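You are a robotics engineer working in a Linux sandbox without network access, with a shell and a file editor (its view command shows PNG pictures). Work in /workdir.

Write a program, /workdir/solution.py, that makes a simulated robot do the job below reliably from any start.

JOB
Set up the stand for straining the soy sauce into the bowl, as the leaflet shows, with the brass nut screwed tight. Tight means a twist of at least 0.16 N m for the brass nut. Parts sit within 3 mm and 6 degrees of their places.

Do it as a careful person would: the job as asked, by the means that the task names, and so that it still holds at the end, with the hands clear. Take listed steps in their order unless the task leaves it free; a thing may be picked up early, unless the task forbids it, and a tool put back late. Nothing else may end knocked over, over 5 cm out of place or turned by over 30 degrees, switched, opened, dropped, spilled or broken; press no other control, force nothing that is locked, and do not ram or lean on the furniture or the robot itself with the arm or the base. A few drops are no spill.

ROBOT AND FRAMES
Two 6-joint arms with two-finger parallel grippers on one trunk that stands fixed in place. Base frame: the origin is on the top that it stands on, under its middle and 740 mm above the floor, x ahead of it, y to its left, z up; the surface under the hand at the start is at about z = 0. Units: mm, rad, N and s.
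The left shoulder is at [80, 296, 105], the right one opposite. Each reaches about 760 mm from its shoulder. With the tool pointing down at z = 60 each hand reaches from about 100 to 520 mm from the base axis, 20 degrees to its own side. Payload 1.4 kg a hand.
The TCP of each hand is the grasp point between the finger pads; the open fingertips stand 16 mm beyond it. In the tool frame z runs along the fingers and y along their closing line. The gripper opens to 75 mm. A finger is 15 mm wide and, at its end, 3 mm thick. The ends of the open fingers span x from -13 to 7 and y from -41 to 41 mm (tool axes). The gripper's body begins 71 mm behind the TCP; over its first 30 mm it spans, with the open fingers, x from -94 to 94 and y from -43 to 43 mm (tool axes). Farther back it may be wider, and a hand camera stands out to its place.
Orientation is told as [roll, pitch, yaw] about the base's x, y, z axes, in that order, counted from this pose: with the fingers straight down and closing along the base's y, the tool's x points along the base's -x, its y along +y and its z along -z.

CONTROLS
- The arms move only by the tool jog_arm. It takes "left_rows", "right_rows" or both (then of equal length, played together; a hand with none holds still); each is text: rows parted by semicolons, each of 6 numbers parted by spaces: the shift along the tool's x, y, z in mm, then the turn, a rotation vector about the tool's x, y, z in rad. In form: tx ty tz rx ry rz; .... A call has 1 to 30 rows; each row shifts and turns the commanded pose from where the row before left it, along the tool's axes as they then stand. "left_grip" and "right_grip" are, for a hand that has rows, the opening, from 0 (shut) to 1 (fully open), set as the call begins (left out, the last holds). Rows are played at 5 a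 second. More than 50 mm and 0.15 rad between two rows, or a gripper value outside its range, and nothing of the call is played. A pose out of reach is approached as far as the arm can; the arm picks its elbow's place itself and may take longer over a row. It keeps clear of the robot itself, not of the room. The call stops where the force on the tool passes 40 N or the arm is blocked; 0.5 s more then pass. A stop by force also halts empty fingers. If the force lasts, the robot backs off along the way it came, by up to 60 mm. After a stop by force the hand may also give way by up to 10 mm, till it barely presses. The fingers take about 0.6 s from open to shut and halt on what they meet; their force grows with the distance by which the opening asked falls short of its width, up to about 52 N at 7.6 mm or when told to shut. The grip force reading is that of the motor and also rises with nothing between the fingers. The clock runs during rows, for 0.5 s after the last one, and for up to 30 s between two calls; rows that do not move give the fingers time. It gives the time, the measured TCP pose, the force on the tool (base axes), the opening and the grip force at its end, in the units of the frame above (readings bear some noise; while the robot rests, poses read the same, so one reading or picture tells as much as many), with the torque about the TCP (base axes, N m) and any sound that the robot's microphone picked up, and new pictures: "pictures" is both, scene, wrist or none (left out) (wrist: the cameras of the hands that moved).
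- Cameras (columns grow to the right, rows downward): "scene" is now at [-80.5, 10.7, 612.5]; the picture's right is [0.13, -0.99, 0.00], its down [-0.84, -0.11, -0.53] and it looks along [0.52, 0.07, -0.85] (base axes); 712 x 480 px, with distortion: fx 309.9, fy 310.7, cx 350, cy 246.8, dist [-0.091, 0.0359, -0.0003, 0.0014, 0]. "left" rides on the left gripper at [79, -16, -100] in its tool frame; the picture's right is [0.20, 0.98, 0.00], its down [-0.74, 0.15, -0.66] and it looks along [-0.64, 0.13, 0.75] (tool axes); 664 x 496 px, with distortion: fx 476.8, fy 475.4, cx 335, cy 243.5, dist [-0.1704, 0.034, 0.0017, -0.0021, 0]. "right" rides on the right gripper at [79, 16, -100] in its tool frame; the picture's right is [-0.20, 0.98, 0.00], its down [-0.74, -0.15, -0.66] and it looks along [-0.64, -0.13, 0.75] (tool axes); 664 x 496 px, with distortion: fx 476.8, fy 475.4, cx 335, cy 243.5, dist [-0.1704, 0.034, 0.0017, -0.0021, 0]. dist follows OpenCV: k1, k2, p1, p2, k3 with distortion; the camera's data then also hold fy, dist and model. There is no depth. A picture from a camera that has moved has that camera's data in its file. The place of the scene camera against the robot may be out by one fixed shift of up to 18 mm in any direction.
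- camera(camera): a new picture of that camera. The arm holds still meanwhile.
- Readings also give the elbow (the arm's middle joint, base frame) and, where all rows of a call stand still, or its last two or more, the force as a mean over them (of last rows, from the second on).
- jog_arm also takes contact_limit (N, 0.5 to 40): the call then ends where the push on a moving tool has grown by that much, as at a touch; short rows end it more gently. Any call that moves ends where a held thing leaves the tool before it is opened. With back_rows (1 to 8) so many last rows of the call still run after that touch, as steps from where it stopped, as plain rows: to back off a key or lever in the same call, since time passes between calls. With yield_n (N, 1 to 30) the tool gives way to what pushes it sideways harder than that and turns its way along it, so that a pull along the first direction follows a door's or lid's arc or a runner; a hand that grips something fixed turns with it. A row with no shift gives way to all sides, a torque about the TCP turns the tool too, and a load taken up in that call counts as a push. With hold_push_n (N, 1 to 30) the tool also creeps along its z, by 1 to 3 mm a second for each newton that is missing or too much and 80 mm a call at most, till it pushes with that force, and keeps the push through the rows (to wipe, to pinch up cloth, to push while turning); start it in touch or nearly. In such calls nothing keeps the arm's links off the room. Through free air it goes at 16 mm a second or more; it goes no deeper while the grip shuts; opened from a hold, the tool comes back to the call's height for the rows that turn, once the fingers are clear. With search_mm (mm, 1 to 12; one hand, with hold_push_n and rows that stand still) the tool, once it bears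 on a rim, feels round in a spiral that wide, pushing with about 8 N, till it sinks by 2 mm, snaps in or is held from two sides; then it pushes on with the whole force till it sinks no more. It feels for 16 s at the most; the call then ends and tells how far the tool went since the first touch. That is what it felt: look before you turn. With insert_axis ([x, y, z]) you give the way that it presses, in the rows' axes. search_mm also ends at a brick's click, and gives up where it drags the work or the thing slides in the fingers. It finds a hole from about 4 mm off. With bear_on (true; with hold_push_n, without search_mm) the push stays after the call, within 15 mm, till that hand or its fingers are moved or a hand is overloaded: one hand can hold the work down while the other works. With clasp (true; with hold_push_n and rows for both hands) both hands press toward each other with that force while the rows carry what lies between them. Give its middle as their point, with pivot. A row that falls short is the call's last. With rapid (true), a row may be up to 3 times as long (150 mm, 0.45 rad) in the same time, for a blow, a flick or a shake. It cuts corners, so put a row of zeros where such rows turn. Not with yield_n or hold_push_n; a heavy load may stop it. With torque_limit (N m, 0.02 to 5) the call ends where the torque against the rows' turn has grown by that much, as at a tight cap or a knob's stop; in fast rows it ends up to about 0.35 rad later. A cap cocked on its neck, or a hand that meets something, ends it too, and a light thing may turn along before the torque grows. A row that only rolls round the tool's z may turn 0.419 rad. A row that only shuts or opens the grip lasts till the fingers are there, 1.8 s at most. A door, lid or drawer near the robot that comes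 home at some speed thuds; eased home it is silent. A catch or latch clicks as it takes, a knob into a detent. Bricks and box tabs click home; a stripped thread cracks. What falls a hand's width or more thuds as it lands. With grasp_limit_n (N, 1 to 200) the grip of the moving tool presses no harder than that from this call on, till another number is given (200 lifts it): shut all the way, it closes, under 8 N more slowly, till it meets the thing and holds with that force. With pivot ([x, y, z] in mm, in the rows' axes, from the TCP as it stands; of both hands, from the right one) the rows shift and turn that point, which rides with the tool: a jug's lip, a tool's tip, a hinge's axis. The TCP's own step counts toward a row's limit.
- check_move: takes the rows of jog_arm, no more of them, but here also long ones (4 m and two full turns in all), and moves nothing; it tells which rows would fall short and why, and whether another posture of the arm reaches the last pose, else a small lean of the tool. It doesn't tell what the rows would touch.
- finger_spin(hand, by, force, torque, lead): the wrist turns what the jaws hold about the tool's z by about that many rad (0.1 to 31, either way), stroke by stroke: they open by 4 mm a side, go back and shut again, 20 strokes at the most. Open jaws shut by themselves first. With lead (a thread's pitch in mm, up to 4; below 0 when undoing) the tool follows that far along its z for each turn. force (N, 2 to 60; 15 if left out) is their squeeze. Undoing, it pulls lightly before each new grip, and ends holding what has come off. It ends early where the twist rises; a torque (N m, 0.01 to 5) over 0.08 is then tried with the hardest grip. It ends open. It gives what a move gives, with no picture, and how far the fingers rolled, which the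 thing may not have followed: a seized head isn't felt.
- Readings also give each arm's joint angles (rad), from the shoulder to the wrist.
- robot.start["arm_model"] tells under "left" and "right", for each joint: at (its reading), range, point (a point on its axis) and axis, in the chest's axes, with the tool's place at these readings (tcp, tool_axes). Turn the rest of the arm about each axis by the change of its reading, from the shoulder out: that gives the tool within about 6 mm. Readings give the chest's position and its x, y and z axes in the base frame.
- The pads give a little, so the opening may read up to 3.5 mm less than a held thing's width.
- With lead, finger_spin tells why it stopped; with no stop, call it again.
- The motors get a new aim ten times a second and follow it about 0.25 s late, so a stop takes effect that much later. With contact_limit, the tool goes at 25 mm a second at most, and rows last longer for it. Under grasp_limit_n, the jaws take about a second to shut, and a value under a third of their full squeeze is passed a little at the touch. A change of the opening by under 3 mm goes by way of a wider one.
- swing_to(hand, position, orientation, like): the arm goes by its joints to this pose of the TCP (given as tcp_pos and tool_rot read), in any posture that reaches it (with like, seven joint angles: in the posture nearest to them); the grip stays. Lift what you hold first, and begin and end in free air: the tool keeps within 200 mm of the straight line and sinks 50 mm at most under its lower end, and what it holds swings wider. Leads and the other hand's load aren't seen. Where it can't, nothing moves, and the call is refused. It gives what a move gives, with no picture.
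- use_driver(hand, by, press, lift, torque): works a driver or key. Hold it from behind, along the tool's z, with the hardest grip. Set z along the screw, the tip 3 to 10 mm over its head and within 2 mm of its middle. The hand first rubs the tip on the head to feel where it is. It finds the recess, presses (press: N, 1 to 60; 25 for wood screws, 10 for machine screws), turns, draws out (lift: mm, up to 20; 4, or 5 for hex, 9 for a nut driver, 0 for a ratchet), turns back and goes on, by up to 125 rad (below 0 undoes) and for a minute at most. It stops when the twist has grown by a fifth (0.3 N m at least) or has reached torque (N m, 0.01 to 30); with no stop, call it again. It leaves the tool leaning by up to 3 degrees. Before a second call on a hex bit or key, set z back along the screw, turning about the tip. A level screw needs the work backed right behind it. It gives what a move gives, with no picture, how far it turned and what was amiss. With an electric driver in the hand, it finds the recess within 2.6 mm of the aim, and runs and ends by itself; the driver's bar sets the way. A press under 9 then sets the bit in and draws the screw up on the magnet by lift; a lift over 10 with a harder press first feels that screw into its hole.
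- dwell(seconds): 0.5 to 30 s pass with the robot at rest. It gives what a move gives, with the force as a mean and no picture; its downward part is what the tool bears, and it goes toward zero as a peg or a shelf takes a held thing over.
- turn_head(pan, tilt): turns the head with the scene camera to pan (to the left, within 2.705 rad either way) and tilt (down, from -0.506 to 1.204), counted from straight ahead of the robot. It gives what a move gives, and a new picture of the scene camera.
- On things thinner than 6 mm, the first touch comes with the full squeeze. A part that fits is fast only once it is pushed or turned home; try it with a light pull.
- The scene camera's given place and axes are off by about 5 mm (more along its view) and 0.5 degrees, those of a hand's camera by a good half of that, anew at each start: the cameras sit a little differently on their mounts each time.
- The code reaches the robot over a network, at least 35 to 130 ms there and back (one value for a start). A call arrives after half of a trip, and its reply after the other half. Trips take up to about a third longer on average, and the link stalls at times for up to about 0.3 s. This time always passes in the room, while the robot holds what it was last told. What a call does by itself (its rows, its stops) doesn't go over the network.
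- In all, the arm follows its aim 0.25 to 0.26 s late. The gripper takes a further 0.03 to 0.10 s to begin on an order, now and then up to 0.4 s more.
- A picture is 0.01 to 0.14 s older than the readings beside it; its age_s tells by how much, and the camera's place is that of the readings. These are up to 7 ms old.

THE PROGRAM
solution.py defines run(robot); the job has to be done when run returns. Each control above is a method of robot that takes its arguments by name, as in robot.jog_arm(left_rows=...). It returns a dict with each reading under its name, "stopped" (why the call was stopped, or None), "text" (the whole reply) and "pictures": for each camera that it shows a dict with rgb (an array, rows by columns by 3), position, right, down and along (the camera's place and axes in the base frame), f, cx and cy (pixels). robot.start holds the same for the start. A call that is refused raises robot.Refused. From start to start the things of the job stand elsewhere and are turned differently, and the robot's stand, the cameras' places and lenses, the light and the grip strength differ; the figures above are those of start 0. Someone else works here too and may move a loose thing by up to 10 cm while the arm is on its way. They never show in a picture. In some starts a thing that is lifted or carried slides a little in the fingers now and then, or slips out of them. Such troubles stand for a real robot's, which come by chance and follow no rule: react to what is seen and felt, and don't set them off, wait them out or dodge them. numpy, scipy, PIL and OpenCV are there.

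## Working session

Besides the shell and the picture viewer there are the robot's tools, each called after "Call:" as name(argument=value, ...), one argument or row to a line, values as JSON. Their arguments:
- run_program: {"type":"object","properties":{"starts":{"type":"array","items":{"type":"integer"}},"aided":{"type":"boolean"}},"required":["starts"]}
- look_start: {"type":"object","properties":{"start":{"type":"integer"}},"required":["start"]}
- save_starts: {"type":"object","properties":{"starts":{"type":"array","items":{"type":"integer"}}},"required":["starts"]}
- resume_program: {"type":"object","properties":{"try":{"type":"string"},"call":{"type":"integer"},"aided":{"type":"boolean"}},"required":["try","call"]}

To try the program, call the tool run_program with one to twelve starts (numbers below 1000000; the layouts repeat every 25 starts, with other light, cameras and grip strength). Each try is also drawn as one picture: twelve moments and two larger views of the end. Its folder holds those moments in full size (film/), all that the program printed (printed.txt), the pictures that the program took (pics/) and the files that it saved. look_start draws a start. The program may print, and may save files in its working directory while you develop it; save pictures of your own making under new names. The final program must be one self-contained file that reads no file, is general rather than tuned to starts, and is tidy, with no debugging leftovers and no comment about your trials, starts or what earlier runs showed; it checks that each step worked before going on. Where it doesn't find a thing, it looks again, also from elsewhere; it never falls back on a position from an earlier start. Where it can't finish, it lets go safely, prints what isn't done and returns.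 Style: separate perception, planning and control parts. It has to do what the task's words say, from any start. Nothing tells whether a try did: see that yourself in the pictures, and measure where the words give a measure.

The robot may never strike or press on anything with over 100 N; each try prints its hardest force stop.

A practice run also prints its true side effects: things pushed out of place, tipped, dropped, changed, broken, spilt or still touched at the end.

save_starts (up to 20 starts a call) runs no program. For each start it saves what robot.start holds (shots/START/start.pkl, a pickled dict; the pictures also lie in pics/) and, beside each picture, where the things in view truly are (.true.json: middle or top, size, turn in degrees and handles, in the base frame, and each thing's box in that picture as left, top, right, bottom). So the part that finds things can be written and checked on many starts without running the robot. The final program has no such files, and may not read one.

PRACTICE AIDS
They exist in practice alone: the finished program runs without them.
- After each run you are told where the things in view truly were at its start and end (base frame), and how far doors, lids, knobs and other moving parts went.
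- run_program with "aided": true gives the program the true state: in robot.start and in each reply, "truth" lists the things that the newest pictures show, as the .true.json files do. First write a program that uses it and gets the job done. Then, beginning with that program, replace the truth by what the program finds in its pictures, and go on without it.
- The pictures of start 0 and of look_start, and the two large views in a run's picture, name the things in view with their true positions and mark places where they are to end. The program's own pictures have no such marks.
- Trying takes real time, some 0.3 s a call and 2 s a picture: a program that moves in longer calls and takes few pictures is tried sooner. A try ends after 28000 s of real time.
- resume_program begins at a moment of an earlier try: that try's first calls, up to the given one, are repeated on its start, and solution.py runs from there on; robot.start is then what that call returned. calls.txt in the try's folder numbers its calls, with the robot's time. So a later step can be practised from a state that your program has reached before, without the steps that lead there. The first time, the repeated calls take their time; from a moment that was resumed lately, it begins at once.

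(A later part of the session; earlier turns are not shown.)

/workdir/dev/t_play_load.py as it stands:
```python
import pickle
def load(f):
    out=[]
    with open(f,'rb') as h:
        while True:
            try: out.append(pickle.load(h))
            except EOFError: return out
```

View /workdir/runs/027_start224/film.png

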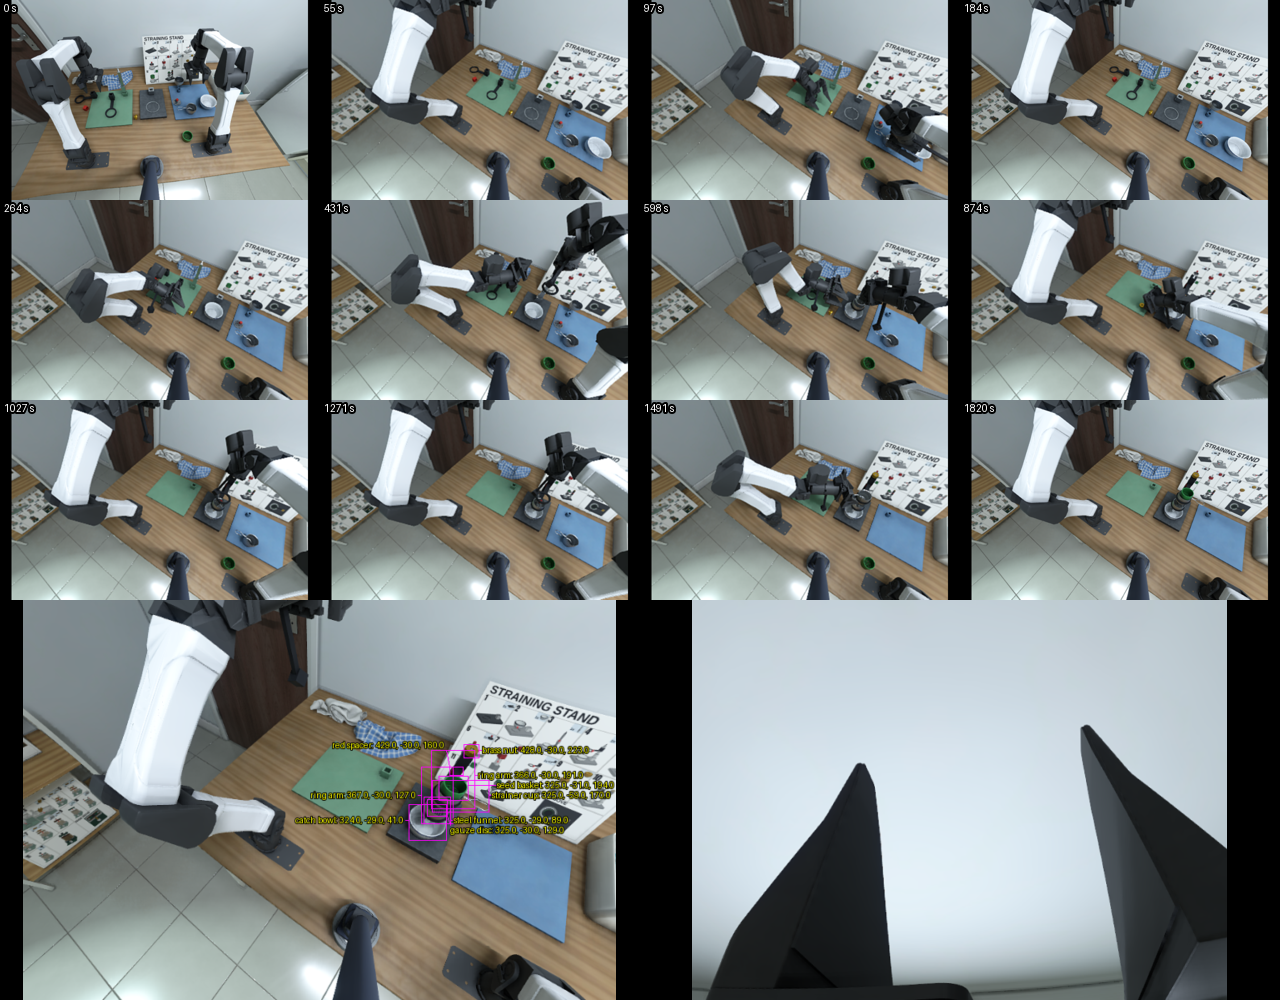

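```bash
cd /workdir/runs; awk -F'[][ ]' '$2>=120 && $2<=215' 027_start203/log.txt | grep -vE "trim|  reg|opening" | cut -c1-210
```

```text
[120 246s] seat post True [ 0.3 -0.6  0.5 -3.3 -2.4 35.3]
[120 246s] DONE post real 364s
[120 246s] CHECKPOINT post 120
[120 246s] ===== lower arm
[121 257s] travel right 2 [0.0, -0.6, 1.45, 0.7, 0.0, 0.0] short [-22.   -2.5   4.6   3.3  22.1  -6.8]
[123 263s] travel left 3 [0.16, -0.01, 1.96, 1.2, -0.16, 1.5] short [-2.8  1.4 -6.3  1.1 -1.9  3.2]
[125 266s] glide left [  2.5  -4.7 -28.7] err [-1.8 -0.4 -1.  -3.2  7.   0.4] F [0.1, 1.8, 1.8] 43.7
[127 268s] glide left [  3.   -3.  -18.9] err [ 1.   1.6  1.   7.5  3.7 -1.7] F [-0.6, 0.9, 2.3] 43.7
[134 276s] glide left [ 0.  0. 30.] err [ 2.4  0.3  1.6 -1.2 -9.3  0.8] F [-0.6, 1.2, -3.0] 25.5
[135 276s] hold lower arm True tcp [ 0.2 -2.7 33.4] z [-0.01, -0.0, -1.0] | off [-103.5  374.4  -64.8] [-27.4 173.1] yaw -2919
[135 276s] SETDOWN [444.7 465.8   0. ] tilt 0.00
[137 287s] travel left 2 [0.49, 0.62, 1.26, 1.28, 0.02, -1.34] short [ 3.2  2.4  3.1 -0.4 -5.9 -3.8]
[138 287s] hold lower arm True tcp [ 0.2 -2.6 33.4] z [-0.01, -0.01, -1.0] | off [ 18.4 493.  -72.7] [ -0.1 -14.8] yaw 243
[139 290s] glide left [ -0.3   0.8 -25.4] err [ 0.4 -1.2  0.1 -0.2  2.7  4.5] F [0.9, -0.5, 1.6] 25.5
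[140 291s] glide left [-0.4  1.2 -7.6] err [  0.2  -1.1   2.2 -10.5   0.7   2.1] F [0.4, -0.6, 3.3] 25.5
[143 294s] glide left [ 0.1  1.1 50. ] err [ 0.7 -0.1  1.1  2.8 -4.5  0.8] F [-0.2, -0.4, -2.5] 44.2
[145 297s] travel right 2 [0.0, -0.6, 1.45, 0.7, 0.0, 0.0] short [-3.1  2.7  0.3 -6.5  9.4  3.3]
[147 302s] travel left 3 [0.46, -0.15, 2.45, -0.08, -0.14, 0.13] short [-2.3 -5.1  3.8 -4.9  6.3 -9.2]
[149 305s] glide left [ 25.1   6.3 -15.9] err [ 1.2  1.4  0.2 -0.2 -2.7  8.4] F [-4.6, -0.9, 0.3] 44.2
[151 307s] glide left [ 15.4   3.4 -11.5] err [ 1.4 -0.1  0.6  3.  -4.5  6.3] F [-5.5, -0.7, 1.0] 44.2
[155 312s] glide left [ 0.  0. 30.] err [ 1.6  0.4  0.8  3.9 -8.  -0.9] F [-0.5, 0.4, -4.6] 25.4
[156 312s] hold lower arm True tcp [-6.9  0.  40.1] z [0.8, 0.01, -0.6] | off [ 21.6 491.6 -73.1] [ -6.5 -11.6] yaw 243
[156 312s] SETDOWN [444.7 465.8   0. ] tilt 0.00
[157 312s] hold lower arm True tcp [-6.9  0.  40. ] z [0.8, 0.01, -0.6] | off [ 21.7 491.6 -73.1] [ -6.9 -12.1] yaw 243
[158 316s] glide left [ -3.1   2.  -25. ] err [ 0.3 -1.4 -0.4 -0.8  1.  -3.9] F [-0.3, -0.3, 2.9] 25.4
[159 318s] glide left [-0.3  1.4 -7.1] err [ 1.7  0.8  2.7 -0.8 -5.8  0.4] F [1.6, -0.5, 2.4] 25.2
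[162 321s] glide left [-38.7 -10.9  29.7] err [ 1.3  0.8  0.7  4.8  0.4 -2. ] F [4.7, 1.5, -1.6] 44.0
[166 324s] glide left [ 23.7   5.9 -18.6] err [-0.2  1.2  0.  -2.1  2.7  8.6] F [-4.6, -0.7, -1.0] 44.0
[168 326s] glide left [ 15.9   3.6 -11.3] err [ 0.7  0.4  0.1  1.6 -2.   0.3] F [-5.1, -1.2, 0.4] 44.0
[175 334s] glide left [ 0.  0. 30.] err [ 0.1  0.1  0.5  0.2  2.2 -0.2] F [-1.5, 0.3, -4.0] 25.4
[176 334s] hold lower arm True tcp [-8.3  0.1 40. ] z [0.8, 0.0, -0.6] | off [ 20.  494.8 -73.4] [ 5.7 -6.7] yaw 262
[176 334s] SETDOWN [444.7 465.8   0. ] tilt 0.00
[177 334s] hold lower arm True tcp [-8.3  0.1 40. ] z [0.8, 0.0, -0.6] | off [ 20.  494.9 -73.4] [ 5.1 -7.3] yaw 262
[178 338s] glide left [ -1.8  -1.3 -24.8] err [0.3 0.3 0.1 2.6 1.9 2.6] F [0.6, -1.0, 2.8] 25.4
[179 339s] glide left [-0.3 -0.3 -7.6] err [ 1.2  0.2  2.5  6.4 -6.5 -5.2] F [0.8, -1.2, 3.5] 25.4
[182 343s] glide left [-38.7 -10.6  29.8] err [ 1.   1.1  1.3  4.7  0.7 -2.9] F [5.3, 1.1, -0.9] 44.3
[186 346s] glide left [ 25.9   6.1 -18.7] err [ 1.  -0.4 -1.  -2.4  2.3  7. ] F [-4.6, -0.3, 0.0] 44.3
[188 348s] glide left [ 14.8   4.5 -10.4] err [ 0.7  1.  -0.3  1.3 -5.2  0.3] F [-5.2, -1.3, 0.6] 44.3
[194 355s] glide left [ 0.  0. 30.] err [  0.6   0.    3.4   9.9 -10.8  -4. ] F [-0.6, 0.9, -4.5] 25.4
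[195 355s] hold lower arm True tcp [-7.3 -0.  42.6] z [0.8, -0.0, -0.6] | off [ 22.5 494.2 -70.7] [ -9.7 -13.9] yaw 245
[195 355s] SETDOWN [440.9 475.    0. ] tilt 0.00
[196 359s] travel left 2 [0.38, 0.0, 2.3, -0.09, 0.13, -0.08] short [-1.4 -1.3  0.6 -8.   3.4 -6.6]
[197 359s] hold lower arm True tcp [-6.9 -0.  42.6] z [0.8, -0.0, -0.6] | off [ 12.8 502.  -75.7] [ 7.5 -0.7] yaw 505
[198 361s] glide left [  1.8   0.4 -22.5] err [-0.8  0.1 -0.8 -3.3  5.3  1.6] F [0.2, 1.6, 2.7] 25.4
[199 362s] glide left [ 0.8 -0.1 -6.7] err [ 1.2  0.8  2.5 -0.6 -0.4  2.1] F [-0.9, 1.4, 2.6] 25.4
[202 365s] glide left [-34.8 -20.1  29.8] err [ 1.8  0.8  0.3 -0.8 -3.2  0.6] F [2.8, 2.4, -0.4] 44.4
[203 365s] SETBACK no grip brought it to its seat
[206 369s] glide left [ 21.1  12.4 -20.1] err [-0.3  1.5  0.4 -4.2  1.9 -3.1] F [-4.3, -3.1, -0.4] 44.4
[208 371s] glide left [ 13.3   6.9 -11.8] err [ 0.7 -0.6 -0.9 -0.4 -1.6  0.3] F [-4.9, -3.8, 0.6] 44.4
[212 375s] glide left [ 0.  0. 30.] err [ 1.8  0.5  2.   0.8  0.8 -0.4] F [0.7, 0.5, -3.8] 25.5
[213 375s] hold lower arm True tcp [-6.7  0.1 40. ] z [0.8, -0.01, -0.6] | off [ 17.1 504.4 -71.9] [ 3.9 -0.7] yaw 519
[214 382s] travel left 3 [-0.9, 0.65, 0.47, 1.33, 0.69, -0.66] short [ -3.6  11.9 -19.   16.2   3.9  -7.8]
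[215 382s] hold lower arm True tcp [-6.8  0.1 40. ] z [0.8, -0.01, -0.6] | off [  1.    0.7 139.4] [-3.6  1.7] yaw -4
```

```bash
cd /workdir/runs; awk -F'[][ ]' '$2>=620 && $2<=700' 027_start224/log.txt | grep -vE "trim|opening" | cut -c1-250
```

```text
[620 1353s]   reg (620, 'right') [-0.2  0.1  0.1 -0.4  1.4  0.3] 0.9s blue bo:0.90 basket:0.79 cup:0.82  held [-0.2 -0.1 -0.8 -5.6 -7.9 -4.2]
[620 1353s] hold cup True tcp [ 2.5  0.8 42.5] z [-0.69, -0.19, -0.7] | off [ 212.8  -46.9 -115.1] [27.3 21.9] yaw -467
[621 1358s] travel right 3 [0.39, 0.14, 1.56, 1.26, 0.8, 1.81] short [ 5.1 -4.5 17.7  4.5 -2.1  6.2]
[622 1358s]   reg (622, 'right') [ 0.1 -0.4  0.2 -3.8 -1.6 -0.1] 1.5s base:0.92 green b:0.87 blue bo:1.00 basket:0.99 upper a:0.83 cup:0.74  held [-0.3 -0.1 -0.7 -3.4 -5.5 -6.7]
[622 1358s] hold cup True tcp [ 2.5  0.8 42.6] z [-0.69, -0.19, -0.7] | off [-0.5  4.9 44.1] [  6.2 -15.4] yaw 4
[624 1366s] travel left 2 [-1.18, -0.6, 2.74, -0.38, 0.44, 1.79] short [-3.7 -8.4 14.  -0.2 -0.3 -0.5]
[624 1366s] aim left [327.6 -26.2 173.6] dir [0.1, -0.96, -0.25] range 219
[625 1366s] SLIP cup
[625 1366s] SLIP upper arm
[625 1366s]   reg (625, 'left') [-0.8  0.3  0.9  0.9  1.8  0.8] 2.4s base:0.68 blue bo:0.85 bowl:0.83 gauze d:0.64 lower a:0.68 upper a:0.77 cup:0.82 funnel:0.65  held [  1.1  -0.1  -0.5 -13.8 -48.6  -3.1]
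[625 1366s] hold cup True tcp [ 3.5  1.  41.7] z [-0.72, -0.2, -0.67] | off [-1.8  5.2 43.1] [-54.5 -43.9] yaw -8
[627 1377s] travel left 2 [-0.63, -0.59, 2.68, -0.33, -0.46, -1.41] short [ 0.1  8.1 -0.5 -9.4 10.5 -2.9]
[627 1377s] aim left [327.6 -26.2 173.6] dir [0.9, -0.35, -0.26] range 223
[628 1377s] SLIP cup
[628 1377s] SLIP post
[628 1377s]   reg (628, 'left') [-0.9  0.6  0.3 -1.2  1.3 -1.5] 1.6s base:0.85 blue bo:0.89 bowl:0.80 spacer:0.84 gauze d:0.59 nut:0.78 lower a:0.80 upper a:0.76 cup:0.57 funnel:0.74  held [   3.2   -0.1   -0.1  -17.6 -212.2   -6.4]
[628 1377s] hold cup True tcp [ 4.8  1.4 40.1] z [-0.81, -0.23, -0.54] | off [ 4.  11.5 40.7] [-224.  -113.2] yaw -16
[628 1377s] LINEUP (0, 0)
[629 1381s] swoop err [-1.3  1.2 -0.8] [ 8.4 -1.6  1.2] bias [ 0.2  2.5 -0.5 10.3 -8.  -2.2] f [1.4, 0.82, 0.7, 1.31, 1.21, 1.14]
[630 1381s] SLIP bowl
[630 1381s] SLIP cup
[630 1381s]   reg (630, 'right') [ 0.3  0.3  0.3  1.  -1.  -0.7] 1.9s base:0.97 green b:0.89 bowl:0.84 lower a:0.90 upper a:0.79 cup:0.72  held [   0.8   -0.1    0.6  -12.2 -171.1   13.3]
[631 1381s] SLIP cup
[631 1381s]   reg (631, 'left') [-0.8 -0.2 -0.   0.  -0.9 -0.2] 1.1s base:0.83 blue bo:0.82 bowl:0.82 spacer:0.86 gauze d:0.58 nut:0.68 lower a:0.85 upper a:0.70 cup:0.80 funnel:0.69  held [   2.8   -0.1   -0.4  -22.3 -209.3   -3.4]
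[631 1381s] hold cup True tcp [ 4.4  1.3 40.3] z [-0.81, -0.24, -0.54] | off [-0.6 -0.6 32.4] [10.9 -0.2] yaw -3
[632 1387s] swoop err [-0.1  0.4  0.9] [-1.2 -1.   1.1] bias [-0.7  2.3  2.1  8.6 -7.3 -2.5] f [1.41, 0.82, 0.72, 1.31, 1.21, 1.14]
[633 1387s] SLIP cup
[633 1387s]   reg (633, 'right') [-0.1 -0.1 -0.1  0.9 -0.3 -0.2] 2.2s base:0.97 green b:0.86 bowl:0.79 lower a:0.90 upper a:0.84 cup:0.73  held [   0.9   -0.1    0.5  -14.6 -170.7   16.4]
[634 1387s] SLIP cup
[634 1387s]   reg (634, 'left') [-0.3  0.1  0.  -0.1  0.1 -0. ] 1.6s base:0.87 blue bo:0.82 bowl:0.80 spacer:0.91 gauze d:0.63 nut:0.77 lower a:0.83 upper a:0.71 cup:0.81 funnel:0.68  held [   3.3   -0.1   -0.5  -22.6 -218.9   -0.5]
[634 1387s] hold cup True tcp [ 4.5  1.3 39.9] z [-0.81, -0.24, -0.53] | off [-0.1  0.  31.4] [-10.7  -1.7] yaw -2
[635 1394s] swoop err [ 0.3 -1.2  1.8] [ 2.6 -7.2 -0.5] bias [-0.7  2.3  2.1  8.6 -7.3 -2.5] f [1.41, 0.82, 0.72, 1.31, 1.21, 1.14]
[636 1394s] SLIP cup
[636 1394s]   reg (636, 'right') [-0.1 -0.3 -0.1 -0.1 -1.2 -0. ] 2.3s base:1.00 green b:0.87 bowl:0.66 lower a:0.91 upper a:0.80 cup:0.72  held [   0.8   -0.1    0.5  -11.4 -170.6   15. ]
[637 1394s]   reg (637, 'left') [ 0.2  0.  -0.1  0.2  0.6 -0.5] 2.3s base:0.87 blue bo:0.76 bowl:0.84 gauze d:0.69 nut:0.79 lower a:0.84 upper a:0.73 cup:0.76 funnel:0.74  held [   0.9   -0.1    0.4  -11.1 -170.6   15.3]
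[637 1394s] hold cup True tcp [ 4.1  1.2 42.4] z [-0.79, -0.22, -0.57] | off [-0.3 -1.1 18.9] [43.7 26.1] yaw -2
[638 1400s] glide right [  0.5   1.5 -19.6] err [-0.3  0.2  1.7 -0.3  5.9 -1.2] F [0.2, -1.4, 2.4] 56.6
[639 1400s]   reg (639, 'right') [ 0.5  0.3 -0.2 -2.8 -0.4  0.5] 1.9s base:0.97 green b:0.88 bowl:0.82 lower a:0.93 upper a:0.88 cup:0.73  held [   0.9   -0.1    0.5  -16.5 -171.5   19.2]
[640 1400s] SLIP cup
[640 1400s]   reg (640, 'left') [-0.2 -0.   0.1  0.3  0.2 -0.2] 2.1s base:0.87 blue bo:0.86 bowl:0.81 gauze d:0.61 nut:0.69 lower a:0.80 upper a:0.68 cup:0.80 funnel:0.71  held [   2.6   -0.1   -0.   -28.8 -219.2   -0. ]
[640 1400s] hold cup True tcp [ 4.5  1.3 40.7] z [-0.81, -0.24, -0.53] | off [1.9 1.6 2.2] [-43.8 -27.9] yaw -6
[642 1411s] WIGGLE 2.5 [-1.1  1.1  0.7 62.7 20.5 12.8]
[643 1411s] SLIP upper arm
[643 1411s] SLIP cup
[643 1411s]   reg (643, 'right') [-0.   1.4 -0.2  3.2  0.9 -0.3] 2.4s green b:0.84 bowl:0.86 lower a:0.82 upper a:0.85 cup:0.71  held [   0.8   -0.1    0.6  -15.5 -171.6   19. ]
[644 1411s] SLIP cup
[644 1411s] SLIP post
[644 1411s]   reg (644, 'left') [-0.1  0.   0.   0.1  0.4  0.1] 2.0s base:0.86 blue bo:0.79 bowl:0.82 gauze d:0.70 nut:0.74 lower a:0.82 upper a:0.60 cup:0.75 funnel:0.75  held [   3.8   -0.1    0.5  -32.9 -218.6   -2.5]
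[644 1411s] hold cup True tcp [ 5.6  1.6 39.9] z [-0.81, -0.25, -0.53] | off [ 0.  -0.3  4.1] [ 33.9 -11.3] yaw 14
[646 1422s] WIGGLE 4.5 [ -0.7   2.4  -0.2 -24.    6.5  -9.1]
[647 1422s] SLIP cup
[647 1422s] SLIP bowl
[647 1422s] SLIP funnel
[647 1422s]   reg (647, 'right') [ 0.5  0.6 -0.3 -0.2 -0.6  0.9] 2.0s base:0.93 green b:0.85 bowl:0.58 lower a:0.86 upper a:0.84 cup:0.67  held [   0.6   -0.2    1.3  -16.3 -179.5   17.6]
[648 1422s] SLIP cup
[648 1422s] SLIP bowl
[648 1422s]   reg (648, 'left') [ 0.  -0.  -0.1  0.1 -0.   0. ] 2.3s base:0.78 blue bo:0.69 bowl:0.81 gauze d:0.66 nut:0.70 lower a:0.82 upper a:0.59 cup:0.78 funnel:0.79  held [   3.6   -0.1   -0.1  -37.6 -215.    -5.9]
[648 1422s] hold cup True tcp [ 5.   1.4 39.8] z [-0.81, -0.25, -0.53] | off [-0.  -0.1  4.1] [12.9 -7.9] yaw 7
[649 1422s] SLIP cup
[649 1422s] SLIP funnel
[649 1422s]   reg (649, 'right') [-0.1 -0.1 -0.2  0.2  0.2  0.5] 2.2s base:0.93 green b:0.86 bowl:0.86 lower a:0.84 upper a:0.83 cup:0.73  held [   0.8   -0.1    0.5  -21.9 -170.5   23.2]
[650 1422s] SLIP cup
[650 1422s] SLIP funnel
[650 1422s]   reg (650, 'left') [-0.1 -0.1  0.  -0.1  0.2  0.2] 2.0s base:0.83 blue bo:0.82 bowl:0.81 gauze d:0.66 nut:0.74 lower a:0.85 upper a:0.61 cup:0.80 funnel:0.71  held [   2.9   -0.1   -0.1  -32.9 -213.     6.7]
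[650 1422s] hold cup True tcp [ 4.6  1.4 40.4] z [-0.81, -0.25, -0.54] | off [ 0.5 -0.5  3.7] [11.7  5.2] yaw 4
[653 1434s] glide right [ 11.7 -40.9  26.3] err [-0.2 -0.2 -0.4  2.8 -2.4 -2.1] F [-5.6, 2.2, -2.0] 74.7
[654 1434s] SLIP upper arm
[654 1434s] SLIP funnel
[654 1434s]   reg (654, 'right') [ 0.3 -1.1  0.3 -1.6 -0.4 -1. ] 2.6s base:0.90 green b:0.88 bowl:0.77 lower a:0.74 upper a:0.59 cup:0.53 funnel:0.65 
[655 1434s] SLIP upper arm
[655 1434s] SLIP post
[655 1434s]   reg (655, 'left') [-0.1  0.2  0.1 -0.5 -0.3  0.1] 2.0s base:0.83 blue bo:0.76 bowl:0.82 gauze d:0.62 nut:0.73 lower a:0.75 upper a:0.51 cup:0.60 funnel:0.81 
[655 1434s] seat cup False [ -2.1  -1.   -3.1   7.7  -1.9 -64.7]
[656 1443s] travel right 2 [-0.01, -0.51, 2.53, 0.35, 1.29, 0.75] short [ -8.4  -1.7   1.6  23.    2.2 -13.3]
[656 1443s] aim right [327.  -27.  151.9] dir [0.79, 0.57, -0.25] range 249
[657 1443s]   reg (657, 'right') [-0.1  0.2 -0.3 -2.2  1.4  3.6] 2.8s base:0.69 green b:0.71 bowl:0.84 spacer:0.83 gauze d:0.72 nut:0.70 lower a:0.76 upper a:0.41 cup:0.45 funnel:0.78 
[657 1443s] seat cup False [ -2.1  -1.   -3.1   7.6  -1.9 -64.7]
[659 1454s] travel left 2 [-1.16, -0.75, 2.85, -0.33, 0.42, 1.8] short [-6.5  1.3 -7.7  1.2 16.2  2.1]
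[659 1454s] aim left [326.9 -27.  151.8] dir [0.08, -0.96, -0.26] range 249
[660 1454s] SLIP upper arm
[660 1454s]   reg (660, 'left') [-0.4  0.3  0.7 -0.7  2.4 -0.9] 1.8s base:0.80 blue bo:0.93 bowl:0.93 gauze d:0.62 lower a:0.86 upper a:0.38 cup:0.80 funnel:0.57 
[660 1454s] seat cup False [ -2.1  -0.9  -3.    9.4  -1.1 -64.8]
[660 1454s] note cup [326.2 -28.9  24. ] tilt 0.00
[660 1454s] SETBACK it seems 3.8 mm and 4 degrees off its seat
[660 1454s] SEEKSEAT cup
[661 1459s] travel right 2 [0.33, -0.41, 2.07, 0.76, 0.72, 1.25] short [  0.1  10.3 -13.3  -5.8  -3.6   2.6]
[661 1459s] aim right [327.3 -26.6 159.7] dir [0.68, 0.21, -0.7] range 227
[662 1459s]   reg (662, 'right') [ 0.2  0.8  0.9 -1.5 -4.1  0.3] 2.4s base:0.78 green b:0.61 blue bo:0.82 bowl:0.73 gauze d:0.22 lower a:0.77 upper a:0.33 funnel:0.44 spacer:0.82 
[662 1459s] RELOCATE cup False [ 0. -0.  0.  0.  0.  0.]
[662 1459s] note cup [326.2 -28.9  24. ] tilt 0.00
[663 1473s] travel left 2 [-1.44, -0.24, 2.8, -0.87, 0.96, 1.68] short [  9.8   1.4   1.4 -18.2  -5.2  10.2]
[663 1473s] aim left [327.3 -26.6 159.7] dir [0.35, -0.93, -0.11] range 226
[664 1473s] SLIP upper arm
[664 1473s] SLIP funnel
[664 1473s] SLIP nut
[664 1473s]   reg (664, 'left') [ 0.2  0.1 -0.1  0.8 -2.8 -1.2] 1.3s base:0.73 blue bo:0.88 bowl:0.87 gauze d:0.62 nut:0.65 lower a:0.80 upper a:0.53 funnel:0.68 
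[664 1473s]   reg (664, 'left') [-0. -0.  0. -0. -0.  0.] 0.2s cup:0.76 
[664 1473s] RELOCATE cup True [ -2.4  -1.3   1.9  20.3 -62.   56.2]
[664 1473s] SEEKSEAT -> True [ -2.4  -1.3   1.9  20.3 -62.   56.1]
[664 1473s] seat cup False [ -2.4  -1.3   1.9  20.3 -62.   56.1]
[665 1486s] travel right 2 [0.0, -0.6, 1.45, 0.7, 0.0, 0.0] short [ 28.7   2.3   0.4  -1.3 -12.7   2.5]
[667 1491s] travel left 3 [-0.86, -0.54, 2.69, -0.59, -0.1, 0.01] short [-12.1 -15.    1.7   4.    9.9  -2.6]
[668 1491s]   reg (668, 'left') [-0.8  0.5  0.1 -0.5  0.5  0.1] 1.5s spacer:0.89 nut:0.60 upper a:0.54 cup:0.62 
[669 1494s] glide left [ 15.1 -26.8   0.8] err [-0.8 -2.   1.  -3.4 -3.1 -5. ] F [-3.1, 4.6, -0.6] 74.9
[670 1494s]   reg (670, 'left') [0.4 0.1 0.2 0.5 0.1 3.1] 1.8s spacer:0.88 nut:0.64 lower a:0.96 upper a:0.56 cup:0.55 
[671 1498s] glide left [ 11.9 -14.9  -2.2] err [ -1.8   0.9   4.4 -14.  -11.5   6.6] F [-7.1, 11.1, 0.5] 74.9
[676 1502s] SLIP upper arm
[676 1502s] SLIP post
[676 1502s] SLIP funnel
[676 1502s]   reg (676, 'left') [ 0.9  0.9  0.2 -0.4 -0.6  2.6] 1.9s spacer:0.84 nut:0.68 lower a:0.89 upper a:0.49 cup:0.49 
[676 1502s] SETBACK it is not where it was
[676 1502s] SEEKSEAT cup
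[677 1508s] travel left 2 [-0.44, -0.24, 2.74, -0.85, -0.9, -1.33] short [ -2.4 -22.5   6.   -9.7   9.3 -11.1]
[677 1508s] aim left [329.1 -40.7 158. ] dir [0.8, -0.59, -0.12] range 224
[678 1508s] SLIP upper arm
[678 1508s] SLIP post
[678 1508s]   reg (678, 'left') [-0.6  0.3 -0.  -0.5 -0.2 -1. ] 1.5s base:0.71 blue bo:0.93 bowl:0.88 spacer:0.94 gauze d:0.64 nut:0.62 lower a:0.70 upper a:0.60 funnel:0.70 
[678 1508s]   reg (678, 'left') [-0. -0. -0. -0.  0.  0.] 0.2s cup:0.69 
[678 1508s] RELOCATE cup True [  0.6  -0.1   0.9  10.8 -22.  616. ]
[679 1520s] travel right 2 [0.11, -0.25, 2.05, 0.88, 1.03, 0.69] short [-19.   -6.8   3.8 -18.3  10.9   1.5]
[679 1520s] aim right [329.1 -40.7 158. ] dir [0.67, 0.46, -0.58] range 224
[680 1520s]   reg (680, 'right') [ 0.6  1.6  0.  -4.  -1.3  3.3] 1.3s base:0.83 green b:0.96 bowl:0.81 gauze d:0.63 lower a:0.79 upper a:0.76 cup:0.51 funnel:0.75 
[680 1520s] SEEKSEAT -> True [  1.1   0.7   0.5   5.7  -3.3 669.6]
[680 1520s] seat cup False [  1.1   0.7   0.5   5.7  -3.3 669.6]
[681 1527s] travel left 2 [0.0, -0.6, 1.45, 0.7, 0.0, 0.0] short [ 1.1 -2.  -5.6 -0.7 -2.3  8.2]
[683 1533s] travel right 3 [0.37, -0.25, 1.94, 0.71, 0.9, -0.71] short [-0.5 -6.3  9.7 -6.2 -0.6 10.7]
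[684 1533s] SLIP upper arm
[684 1533s]   reg (684, 'right') [-0.3  0.7 -0.4  0.8 -0.1 -1.4] 1.4s spacer:0.94 nut:0.62 lower a:0.92 upper a:0.56 cup:0.50 
[685 1536s] glide right [  1.8  24.5 -14.1] err [  1.4  -0.2   1.1  -0.5 -11.   -7.1] F [1.4, -1.6, 2.8] 74.7
[686 1536s] SLIP nut
[686 1536s]   reg (686, 'right') [-0.   0.2 -0.5  0.8 -0.7  0.7] 1.1s spacer:0.93 nut:0.66 lower a:0.88 upper a:0.60 cup:0.41 
[687 1539s] glide right [  0.4  17.6 -11. ] err [-0.1  0.5 -1.9 -1.4  2.1 -3.3] F [-0.3, -1.9, 0.7] 74.7
[688 1539s] SLIP upper arm
[688 1539s] SLIP lower arm
[688 1539s]   reg (688, 'right') [-0.6  0.1  0.2 -0.1  0.8 -0.1] 1.4s spacer:0.94 nut:0.70 lower a:0.87 upper a:0.64 cup:0.50 funnel:0.54 
[692 1546s] glide right [ 0.  0. 40.] err [-0.5  0.3 -0.7  6.5 -9.4  1.5] F [-3.9, 0.1, -4.3] 57.0
[693 1546s] SLIP upper arm
[693 1546s]   reg (693, 'right') [-0.   0.4 -0.2  0.1  0.2  0. ] 2.1s nut:0.76 upper a:0.61 cup:0.51  held [ -0.1  -0.   -0.   11.6 -11.    9.8]
[693 1546s] RELOCATE cup False [0. 0. 0. 0. 0. 0.]
[693 1546s] hold cup True tcp [ 6.1 -6.2 44.5] z [-0.61, 0.61, -0.51] | off [ 3.2 -0.  39.5] [  6.9 -12.8] yaw 673
[694 1558s] travel right 3 [0.81, -0.37, 2.02, 0.39, 0.0, 0.06] short [ 1.8 -2.   5.9 -1.5 -0.7  3.2]
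[695 1558s]   reg (695, 'right') [ 0.7  0.4 -0.1 -1.5 -1.1 -0.2] 1.1s spacer:0.90 nut:0.74 upper a:0.69 cup:0.44  held [ -0.1  -0.   -0.   11.5 -11.    9.7]
[695 1558s] RELOCATE cup False [ 0. -0.  0.  0.  0.  0.]
[695 1558s] hold cup False tcp [ 6.1 -6.1 44.5] z [-0.61, 0.61, -0.51] | off [-0.3  0.3 41.2] [ 10.6 -12.4] yaw 6
[695 1558s] SETBACK it has moved too far in the fingers
[697 1568s]   reg (697, 'right') [-0.1 -0.   0.  -0.2 -0.1 -0.1] 1.4s spacer:0.90 nut:0.75 upper a:0.67 cup:0.44  held [ -0.1  -0.   -0.   11.5 -11.    9.8]
[697 1568s] RELOCATE cup False [0. 0. 0. 0. 0. 0.]
[697 1568s] hold cup False tcp [ 6.1 -6.1 44.5] z [-0.61, 0.61, -0.51] | off [-1.5 -0.2 41.3] [ 17.7 -11.5] yaw 3
[698 1578s] glide right [0. 0. 0.] err [ 0.1  1.1  0.6  6.3 -1.5 -1.7] F [4.0, 1.6, 3.0] 56.4
[698 1578s] SETDOWN [337.  195.9   8. ] tilt 0.00
[699 1583s] travel right 3 [1.21, 0.52, 1.6, 0.07, -0.55, 0.46] short [ 1.9 -1.3  4.6  5.5 -1.4 -1.2]
[700 1583s]   reg (700, 'right') [ 0.4 -0.7 -0.3 -0.5 -0.2  1.3] 0.9s green b:0.83 cup:0.47  held [-0.1  0.   0.9 10.8 -1.2  2.3]
[700 1583s] RELOCATE cup False [0. 0. 0. 0. 0. 0.]
[700 1583s] hold cup True tcp [ 6.7 -6.7 44.9] z [-0.61, 0.61, -0.5] | off [-224.6    9.9 -110. ] [ 2.7 14.4] yaw -257
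```

```bash
cd /workdir/dev; cat show.py; python3 show.py 027_start224 649 650 654 655 657 660 zoom
```

```text
from tru import *
from t_play_load import load
import sys,os
KK={**FURNITURE,**PART_KINDS}
def pic(run,n,name):
    f=f'{run}/pics/{n:03d}_{name}'; j=json.load(open(f+'.json')); j['rgb']=cv2.imread(f+'.png')[...,::-1].copy(); return j
def rundir(t): return glob.glob(f'/workdir/runs/{t}*')[0]
def picmap(run,R):
    calls=[(r['n'],r['args'].get('camera','scene')) for r in R if r['k']=='call' and r['control'] in('camera','turn_head')]
    files=sorted((int(os.path.basename(f).split('_')[0]),os.path.basename(f)[:-4].split('_')[1]) for f in glob.glob(run+'/pics/*.png')); 
    return dict(zip(calls[::-1],files[::-1]))
if __name__=='__main__':
    run=rundir(sys.argv[1]); R=load(run+'/rec.pkl'); M=picmap(run,R); ims=[]; raw='raw' in sys.argv; zoom='zoom' in sys.argv
    for n in [int(a) for a in sys.argv[2:] if a.isdigit()]:
        key=[k for k in M if k[0]==n][0]; v=View(pic(run,*M[key])); rr=[r for r in R if r['k']=='reg' and r['pic'][0]==n]; sc=2 if zoom else 1
        im=cv2.resize(v.rgb[...,::-1],None,fx=sc,fy=sc,interpolation=cv2.INTER_CUBIC)
        if rr and not raw: im=overlay(v,rr[-1]['cam'],[(KK[k].solid,p) for k,p in rr[-1]['bodies']],sc)
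        if zoom: im=im[140:640,330:1000].copy()
        cv2.putText(im,str(key),(5,20),0,.6,(0,255,255),2); ims.append(im)
    mont(ims,'/workdir/view/m1.png',min(len(ims),2 if len(ims)<=4 else 3),1 if len(ims)<=4 else .8)
```

View /workdir/view/m1.png

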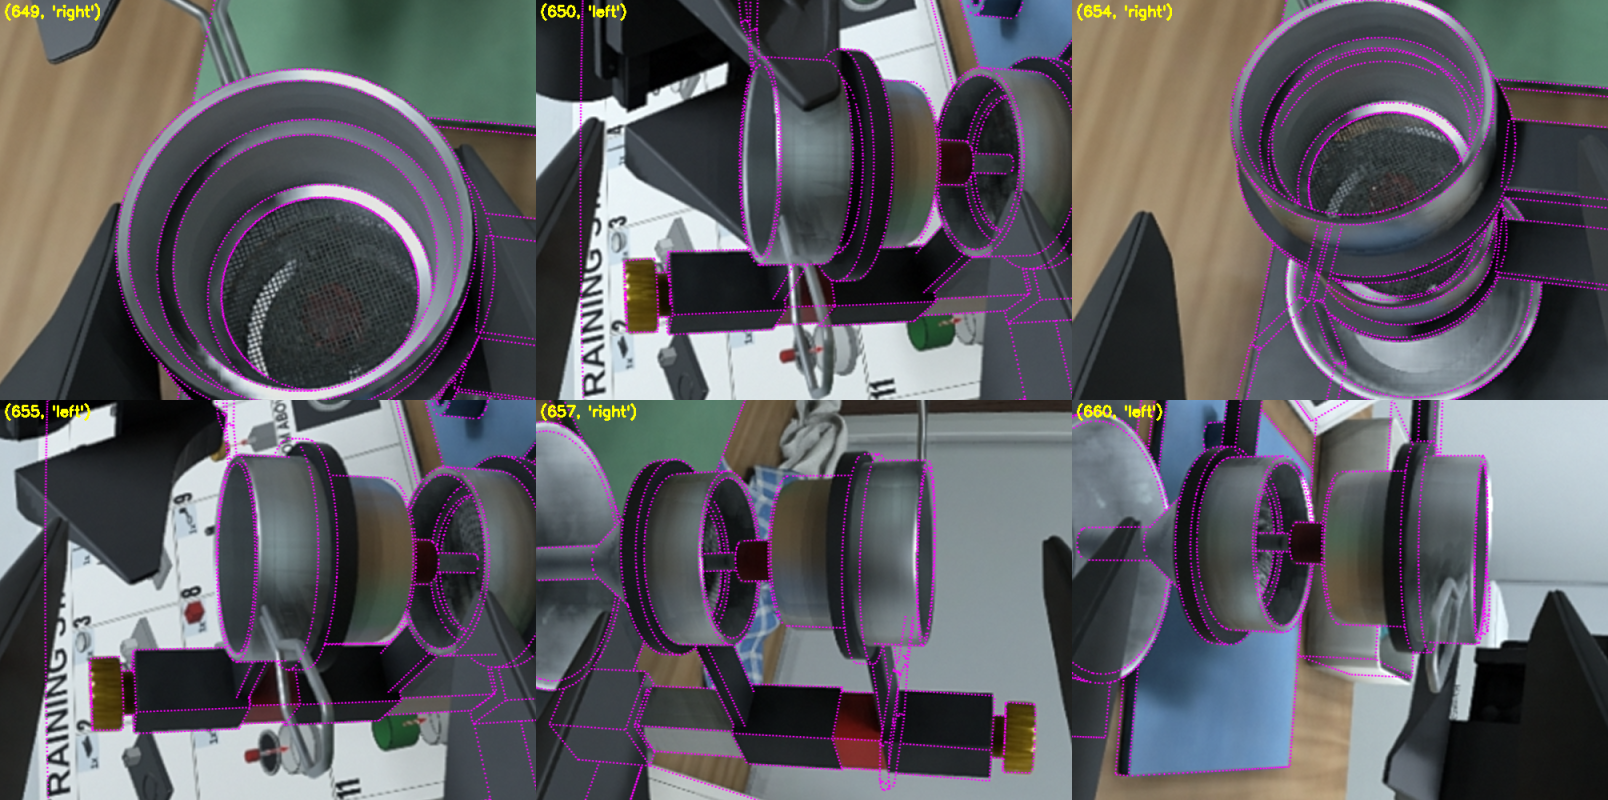

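```bash
cd /workdir/runs; grep -nE "cup|funnel" 027_start224/log.txt | head -40 | cut -c1-220; awk -F'[][ ]' '$2>=609 && $2<=620' 027_start224/log.txt | grep -vE "trim|opening" | cut -c1-250
```

```text
30:[16 22s] note cup [ 294.7 -235.6   27.7] tilt 0.04
31:[16 22s] note funnel [250.8 618.2  27.3] tilt 1.02
54:[28 74s] note cup [ 283.1 -237.9   31.1] tilt 0.02
55:[28 74s]   reg (28, 'right') [-0.3  0.2 -0.2  0.5  0.9 -0. ] 0.5s cup:0.73 
56:[28 74s] confirm cup 1.04 True
65:[32 90s]   reg (32, 'left') [ 1.  -1.8 -2.1  6.9 -5.2  2.2] 2.3s base:0.72 blue bo:0.78 cup:0.35 
99:[42 119s] confirm funnel 0.00 False
100:[42 119s] note funnel [341.5 561.9  19.6] tilt 1.16
104:[45 132s] confirm funnel 0.53 False
105:[45 132s] note funnel [452.6 603.6  23.9] tilt 1.14
109:[48 155s] confirm funnel 0.39 False
110:[48 155s] SEEK funnel False
113:[54 184s] note funnel [ 484.6 -209.5   52.4] tilt 0.07
116:[56 193s]   reg (56, 'right') [-2.1 -0.9 -1.7 -1.1  5.1 -0.9] 1.0s base:0.91 blue bo:0.66 gauze d:0.74 cup:0.44 
117:[56 193s] note funnel [ 473.7 -206.7   64.7] tilt 0.01
118:[56 193s]   reg (56, 'right') [ 0.5 -0.   0.6  0.1 -1.9 -0.2] 0.3s funnel:0.77 
119:[56 193s] confirm funnel 0.99 True
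122:[59 202s]   reg (59, 'right') [-0.2  0.3  0.5 -1.3  3.  -2.7] 0.7s blue bo:0.92 bowl:0.80 cup:0.61 funnel:0.79 
125:[61 204s]   reg (61, 'right') [ 0.4 -0.4 -0.3 -0.4  3.2  2. ] 0.9s blue bo:0.89 bowl:0.77 cup:0.66 funnel:0.85 
128:[65 209s]   reg (65, 'right') [ 0.3  0.1 -0.5  1.7  2.4  0.9] 0.7s blue bo:0.62 bowl:0.65 cup:0.57 funnel:0.77 
132:[69 214s]   reg (69, 'right') [-0.   0.3  0.2 -0.4 -0.6 -0.6] 1.2s blue bo:0.93 bowl:0.69 cup:0.62 funnel:0.84  held [  0.6   0.7  -0.9 -33.3 -11.2 -15. ]
168:[93 257s]   reg (93, 'left') [-0.1  0.1  0.1  1.   0.4  0.1] 0.7s base:0.75 green b:0.87 blue bo:0.90 bowl:0.77 gauze d:0.80 nut:0.73 funnel:0.57 
290:[181 414s]   reg (181, 'left') [-0.2 -0.1  0.3  1.1  0.9 -2.2] 2.3s base:0.78 green b:0.89 blue bo:0.96 post:0.70 bowl:0.79 lower a:0.76 funnel:0.61  held [  0.8  -0.1   0.8  -0.  -46.5   2. ]
294:[184 423s]   reg (184, 'left') [-0.8  0.4  0.5  1.9 -1.1 -1.6] 1.1s base:0.71 blue bo:0.91 post:0.78 bowl:0.81 lower a:0.93 cup:0.61 funnel:0.67  held [  0.8  -0.    0.4  -0.  -43.1   1.7]
299:[187 426s]   reg (187, 'left') [-0.1  0.2 -0.1  0.4  0.3 -0.8] 1.9s base:0.75 blue bo:0.90 post:0.78 bowl:0.75 lower a:0.91 cup:0.60 funnel:0.66  held [  0.8  -0.1   0.8   0.1 -46.8   2.5]
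303:[190 431s]   reg (190, 'left') [-0.1  0.1 -0.   0.4  0.1 -0.2] 0.9s base:0.75 blue bo:0.89 post:0.76 bowl:0.76 lower a:0.87 cup:0.63 funnel:0.70  held [  0.7  -0.1   1.   -0.2 -47.6   3.1]
307:[193 435s]   reg (193, 'left') [ 0.   0.  -0.   0.  -0.1 -0.2] 1.6s base:0.79 blue bo:0.93 post:0.78 bowl:0.75 lower a:0.88 cup:0.65 funnel:0.63  held [  0.7  -0.1   1.1  -0.8 -47.4   3.1]
313:[196 439s]   reg (196, 'left') [-0.   0.   0.1 -0.1  0.1 -0.3] 0.6s base:0.74 blue bo:0.91 post:0.79 bowl:0.76 lower a:0.90 cup:0.64 funnel:0.68  held [  0.7  -0.2   0.5  -6.4 -45.6  -5.2]
317:[199 443s]   reg (199, 'left') [-0.2 -0.   0.1 -0.1 -0.  -0.4] 1.0s base:0.77 blue bo:0.94 post:0.77 bowl:0.83 lower a:0.87 cup:0.64 funnel:0.68  held [  0.9  -0.1   0.6   1.5 -43.3   3.8]
322:[202 447s]   reg (202, 'left') [-0.  -0.1  0.1  0.1  0.2 -0. ] 1.9s base:0.72 post:0.72 bowl:0.84 lower a:0.79 cup:0.52  held [  1.   -0.2   0.3   2.2 -37.8   5.6]
327:[205 451s]   reg (205, 'left') [ 0.1 -0.  -0.   0.1  0.   0.2] 0.8s base:0.77 blue bo:0.88 post:0.57 bowl:0.80 cup:0.73 
332:[209 456s]   reg (209, 'right') [-0.   0.1 -0.1  1.5 -0.7 -1.2] 0.7s post:0.75 lower a:0.87 funnel:0.70 
333:[210 456s]   reg (210, 'left') [ 0.1  0.  -0.  -0.   0.5 -0.2] 1.3s base:0.78 blue bo:0.88 post:0.76 bowl:0.84 lower a:0.72 cup:0.62 funnel:0.62 
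338:[210 456s] ===== funnel
342:[214 472s]   reg (214, 'right') [ 0.1  0.6 -0.3  0.5 -3.9  1.5] 1.5s base:0.98 blue bo:0.91 bowl:0.95 gauze d:0.80 cup:0.57 funnel:0.78 
345:[216 474s]   reg (216, 'right') [ 0.5  0.4  0.3 -1.9 -2.6  2.1] 1.0s base:0.98 blue bo:0.91 gauze d:0.77 cup:0.58 funnel:0.79 
348:[218 476s]   reg (218, 'right') [ 0.3  0.2  0.   0.  -0.7  0.1] 1.9s base:0.96 blue bo:0.92 gauze d:0.76 funnel:0.82 
352:[221 481s]   reg (221, 'right') [-0.1  0.4  0.4 -0.3  0.   0.3] 1.0s base:0.93 blue bo:0.96 bowl:0.98 gauze d:0.77 cup:0.60 funnel:0.79  held [-0.1 -0.  -0.4 -3.1  5.9  9.8]
353:[221 481s] hold funnel True tcp [-0.6 -2.3 74.7] z [0.18, 0.68, -0.71] | off [ 145.1 -180.6  -14. ] [ 16.2 -15.5] yaw 26
356:[225 499s]   reg (225, 'right') [ 0.3  0.4  0.7 -2.2  0.6 -1.9] 3.2s base:0.85 green b:0.89 blue bo:0.98 gauze d:0.88 nut:0.67 lower a:0.87 upper a:0.90 funnel:0.67 bowl:0.81  held [-0.1 -0.  -0.5 -1.8 -0.7  7.2]
[609 1331s]   reg (609, 'right') [0.3 0.4 0.3 0.  0.2 0.1] 0.9s nut:0.66 upper a:0.89 
[609 1331s] seat nut True [-0.1 -1.6  0.5 -1.5  2.1 -0. ]
[609 1331s]   reg (609, 'right') [-0.  -0.2  0.2  0.  -0.  -0. ] 0.1s nut:0.68 
[609 1331s] DONE nut real 1779s
[609 1331s] CHECKPOINT nut 609
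[609 1331s] ===== cup
[612 1343s] travel right 2 [-0.65, 0.05, 2.3, 1.17, 0.71, 1.04] short [ -8.8   8.7 -10.8   6.6   3.9 -17.3]
[613 1343s]   reg (613, 'right') [ 0.1 -0.3  0.4 -2.6  1.7 -2.4] 0.9s blue bo:1.00 basket:0.83 cup:0.65 
[614 1346s] glide right [  4.9  18.2 -20. ] err [ 0.2  0.6  0.4  0.2  2.  -4.1] F [-0.7, -1.1, 1.6] 74.5
[615 1346s]   reg (615, 'right') [0.6 0.2 0.1 0.6 2.2 1.3] 1.4s blue bo:0.98 basket:0.55 cup:0.71 
[616 1348s] glide right [  1.8  14.  -14.1] err [-0.5 -0.5  1.1  2.4 -3.2 -1.4] F [-0.3, -1.7, 2.2] 74.5
[617 1348s]   reg (617, 'right') [-0.1  0.1  0.4  1.  -0.3  0.4] 1.0s blue bo:0.96 basket:0.52 cup:0.78 
[619 1353s] glide right [ 0.  0. 30.] err [-0.2  0.6 -1.5  5.3  5.4  0.6] F [-0.5, -0.3, -3.8] 56.6
[620 1353s]   reg (620, 'right') [-0.2  0.1  0.1 -0.4  1.4  0.3] 0.9s blue bo:0.90 basket:0.79 cup:0.82  held [-0.2 -0.1 -0.8 -5.6 -7.9 -4.2]
[620 1353s] hold cup True tcp [ 2.5  0.8 42.5] z [-0.69, -0.19, -0.7] | off [ 212.8  -46.9 -115.1] [27.3 21.9] yaw -467
```

```bash
cd /workdir/dev; python3 show.py 027_start224 28 56 59 613 617 622
```

```text
(no output)
```

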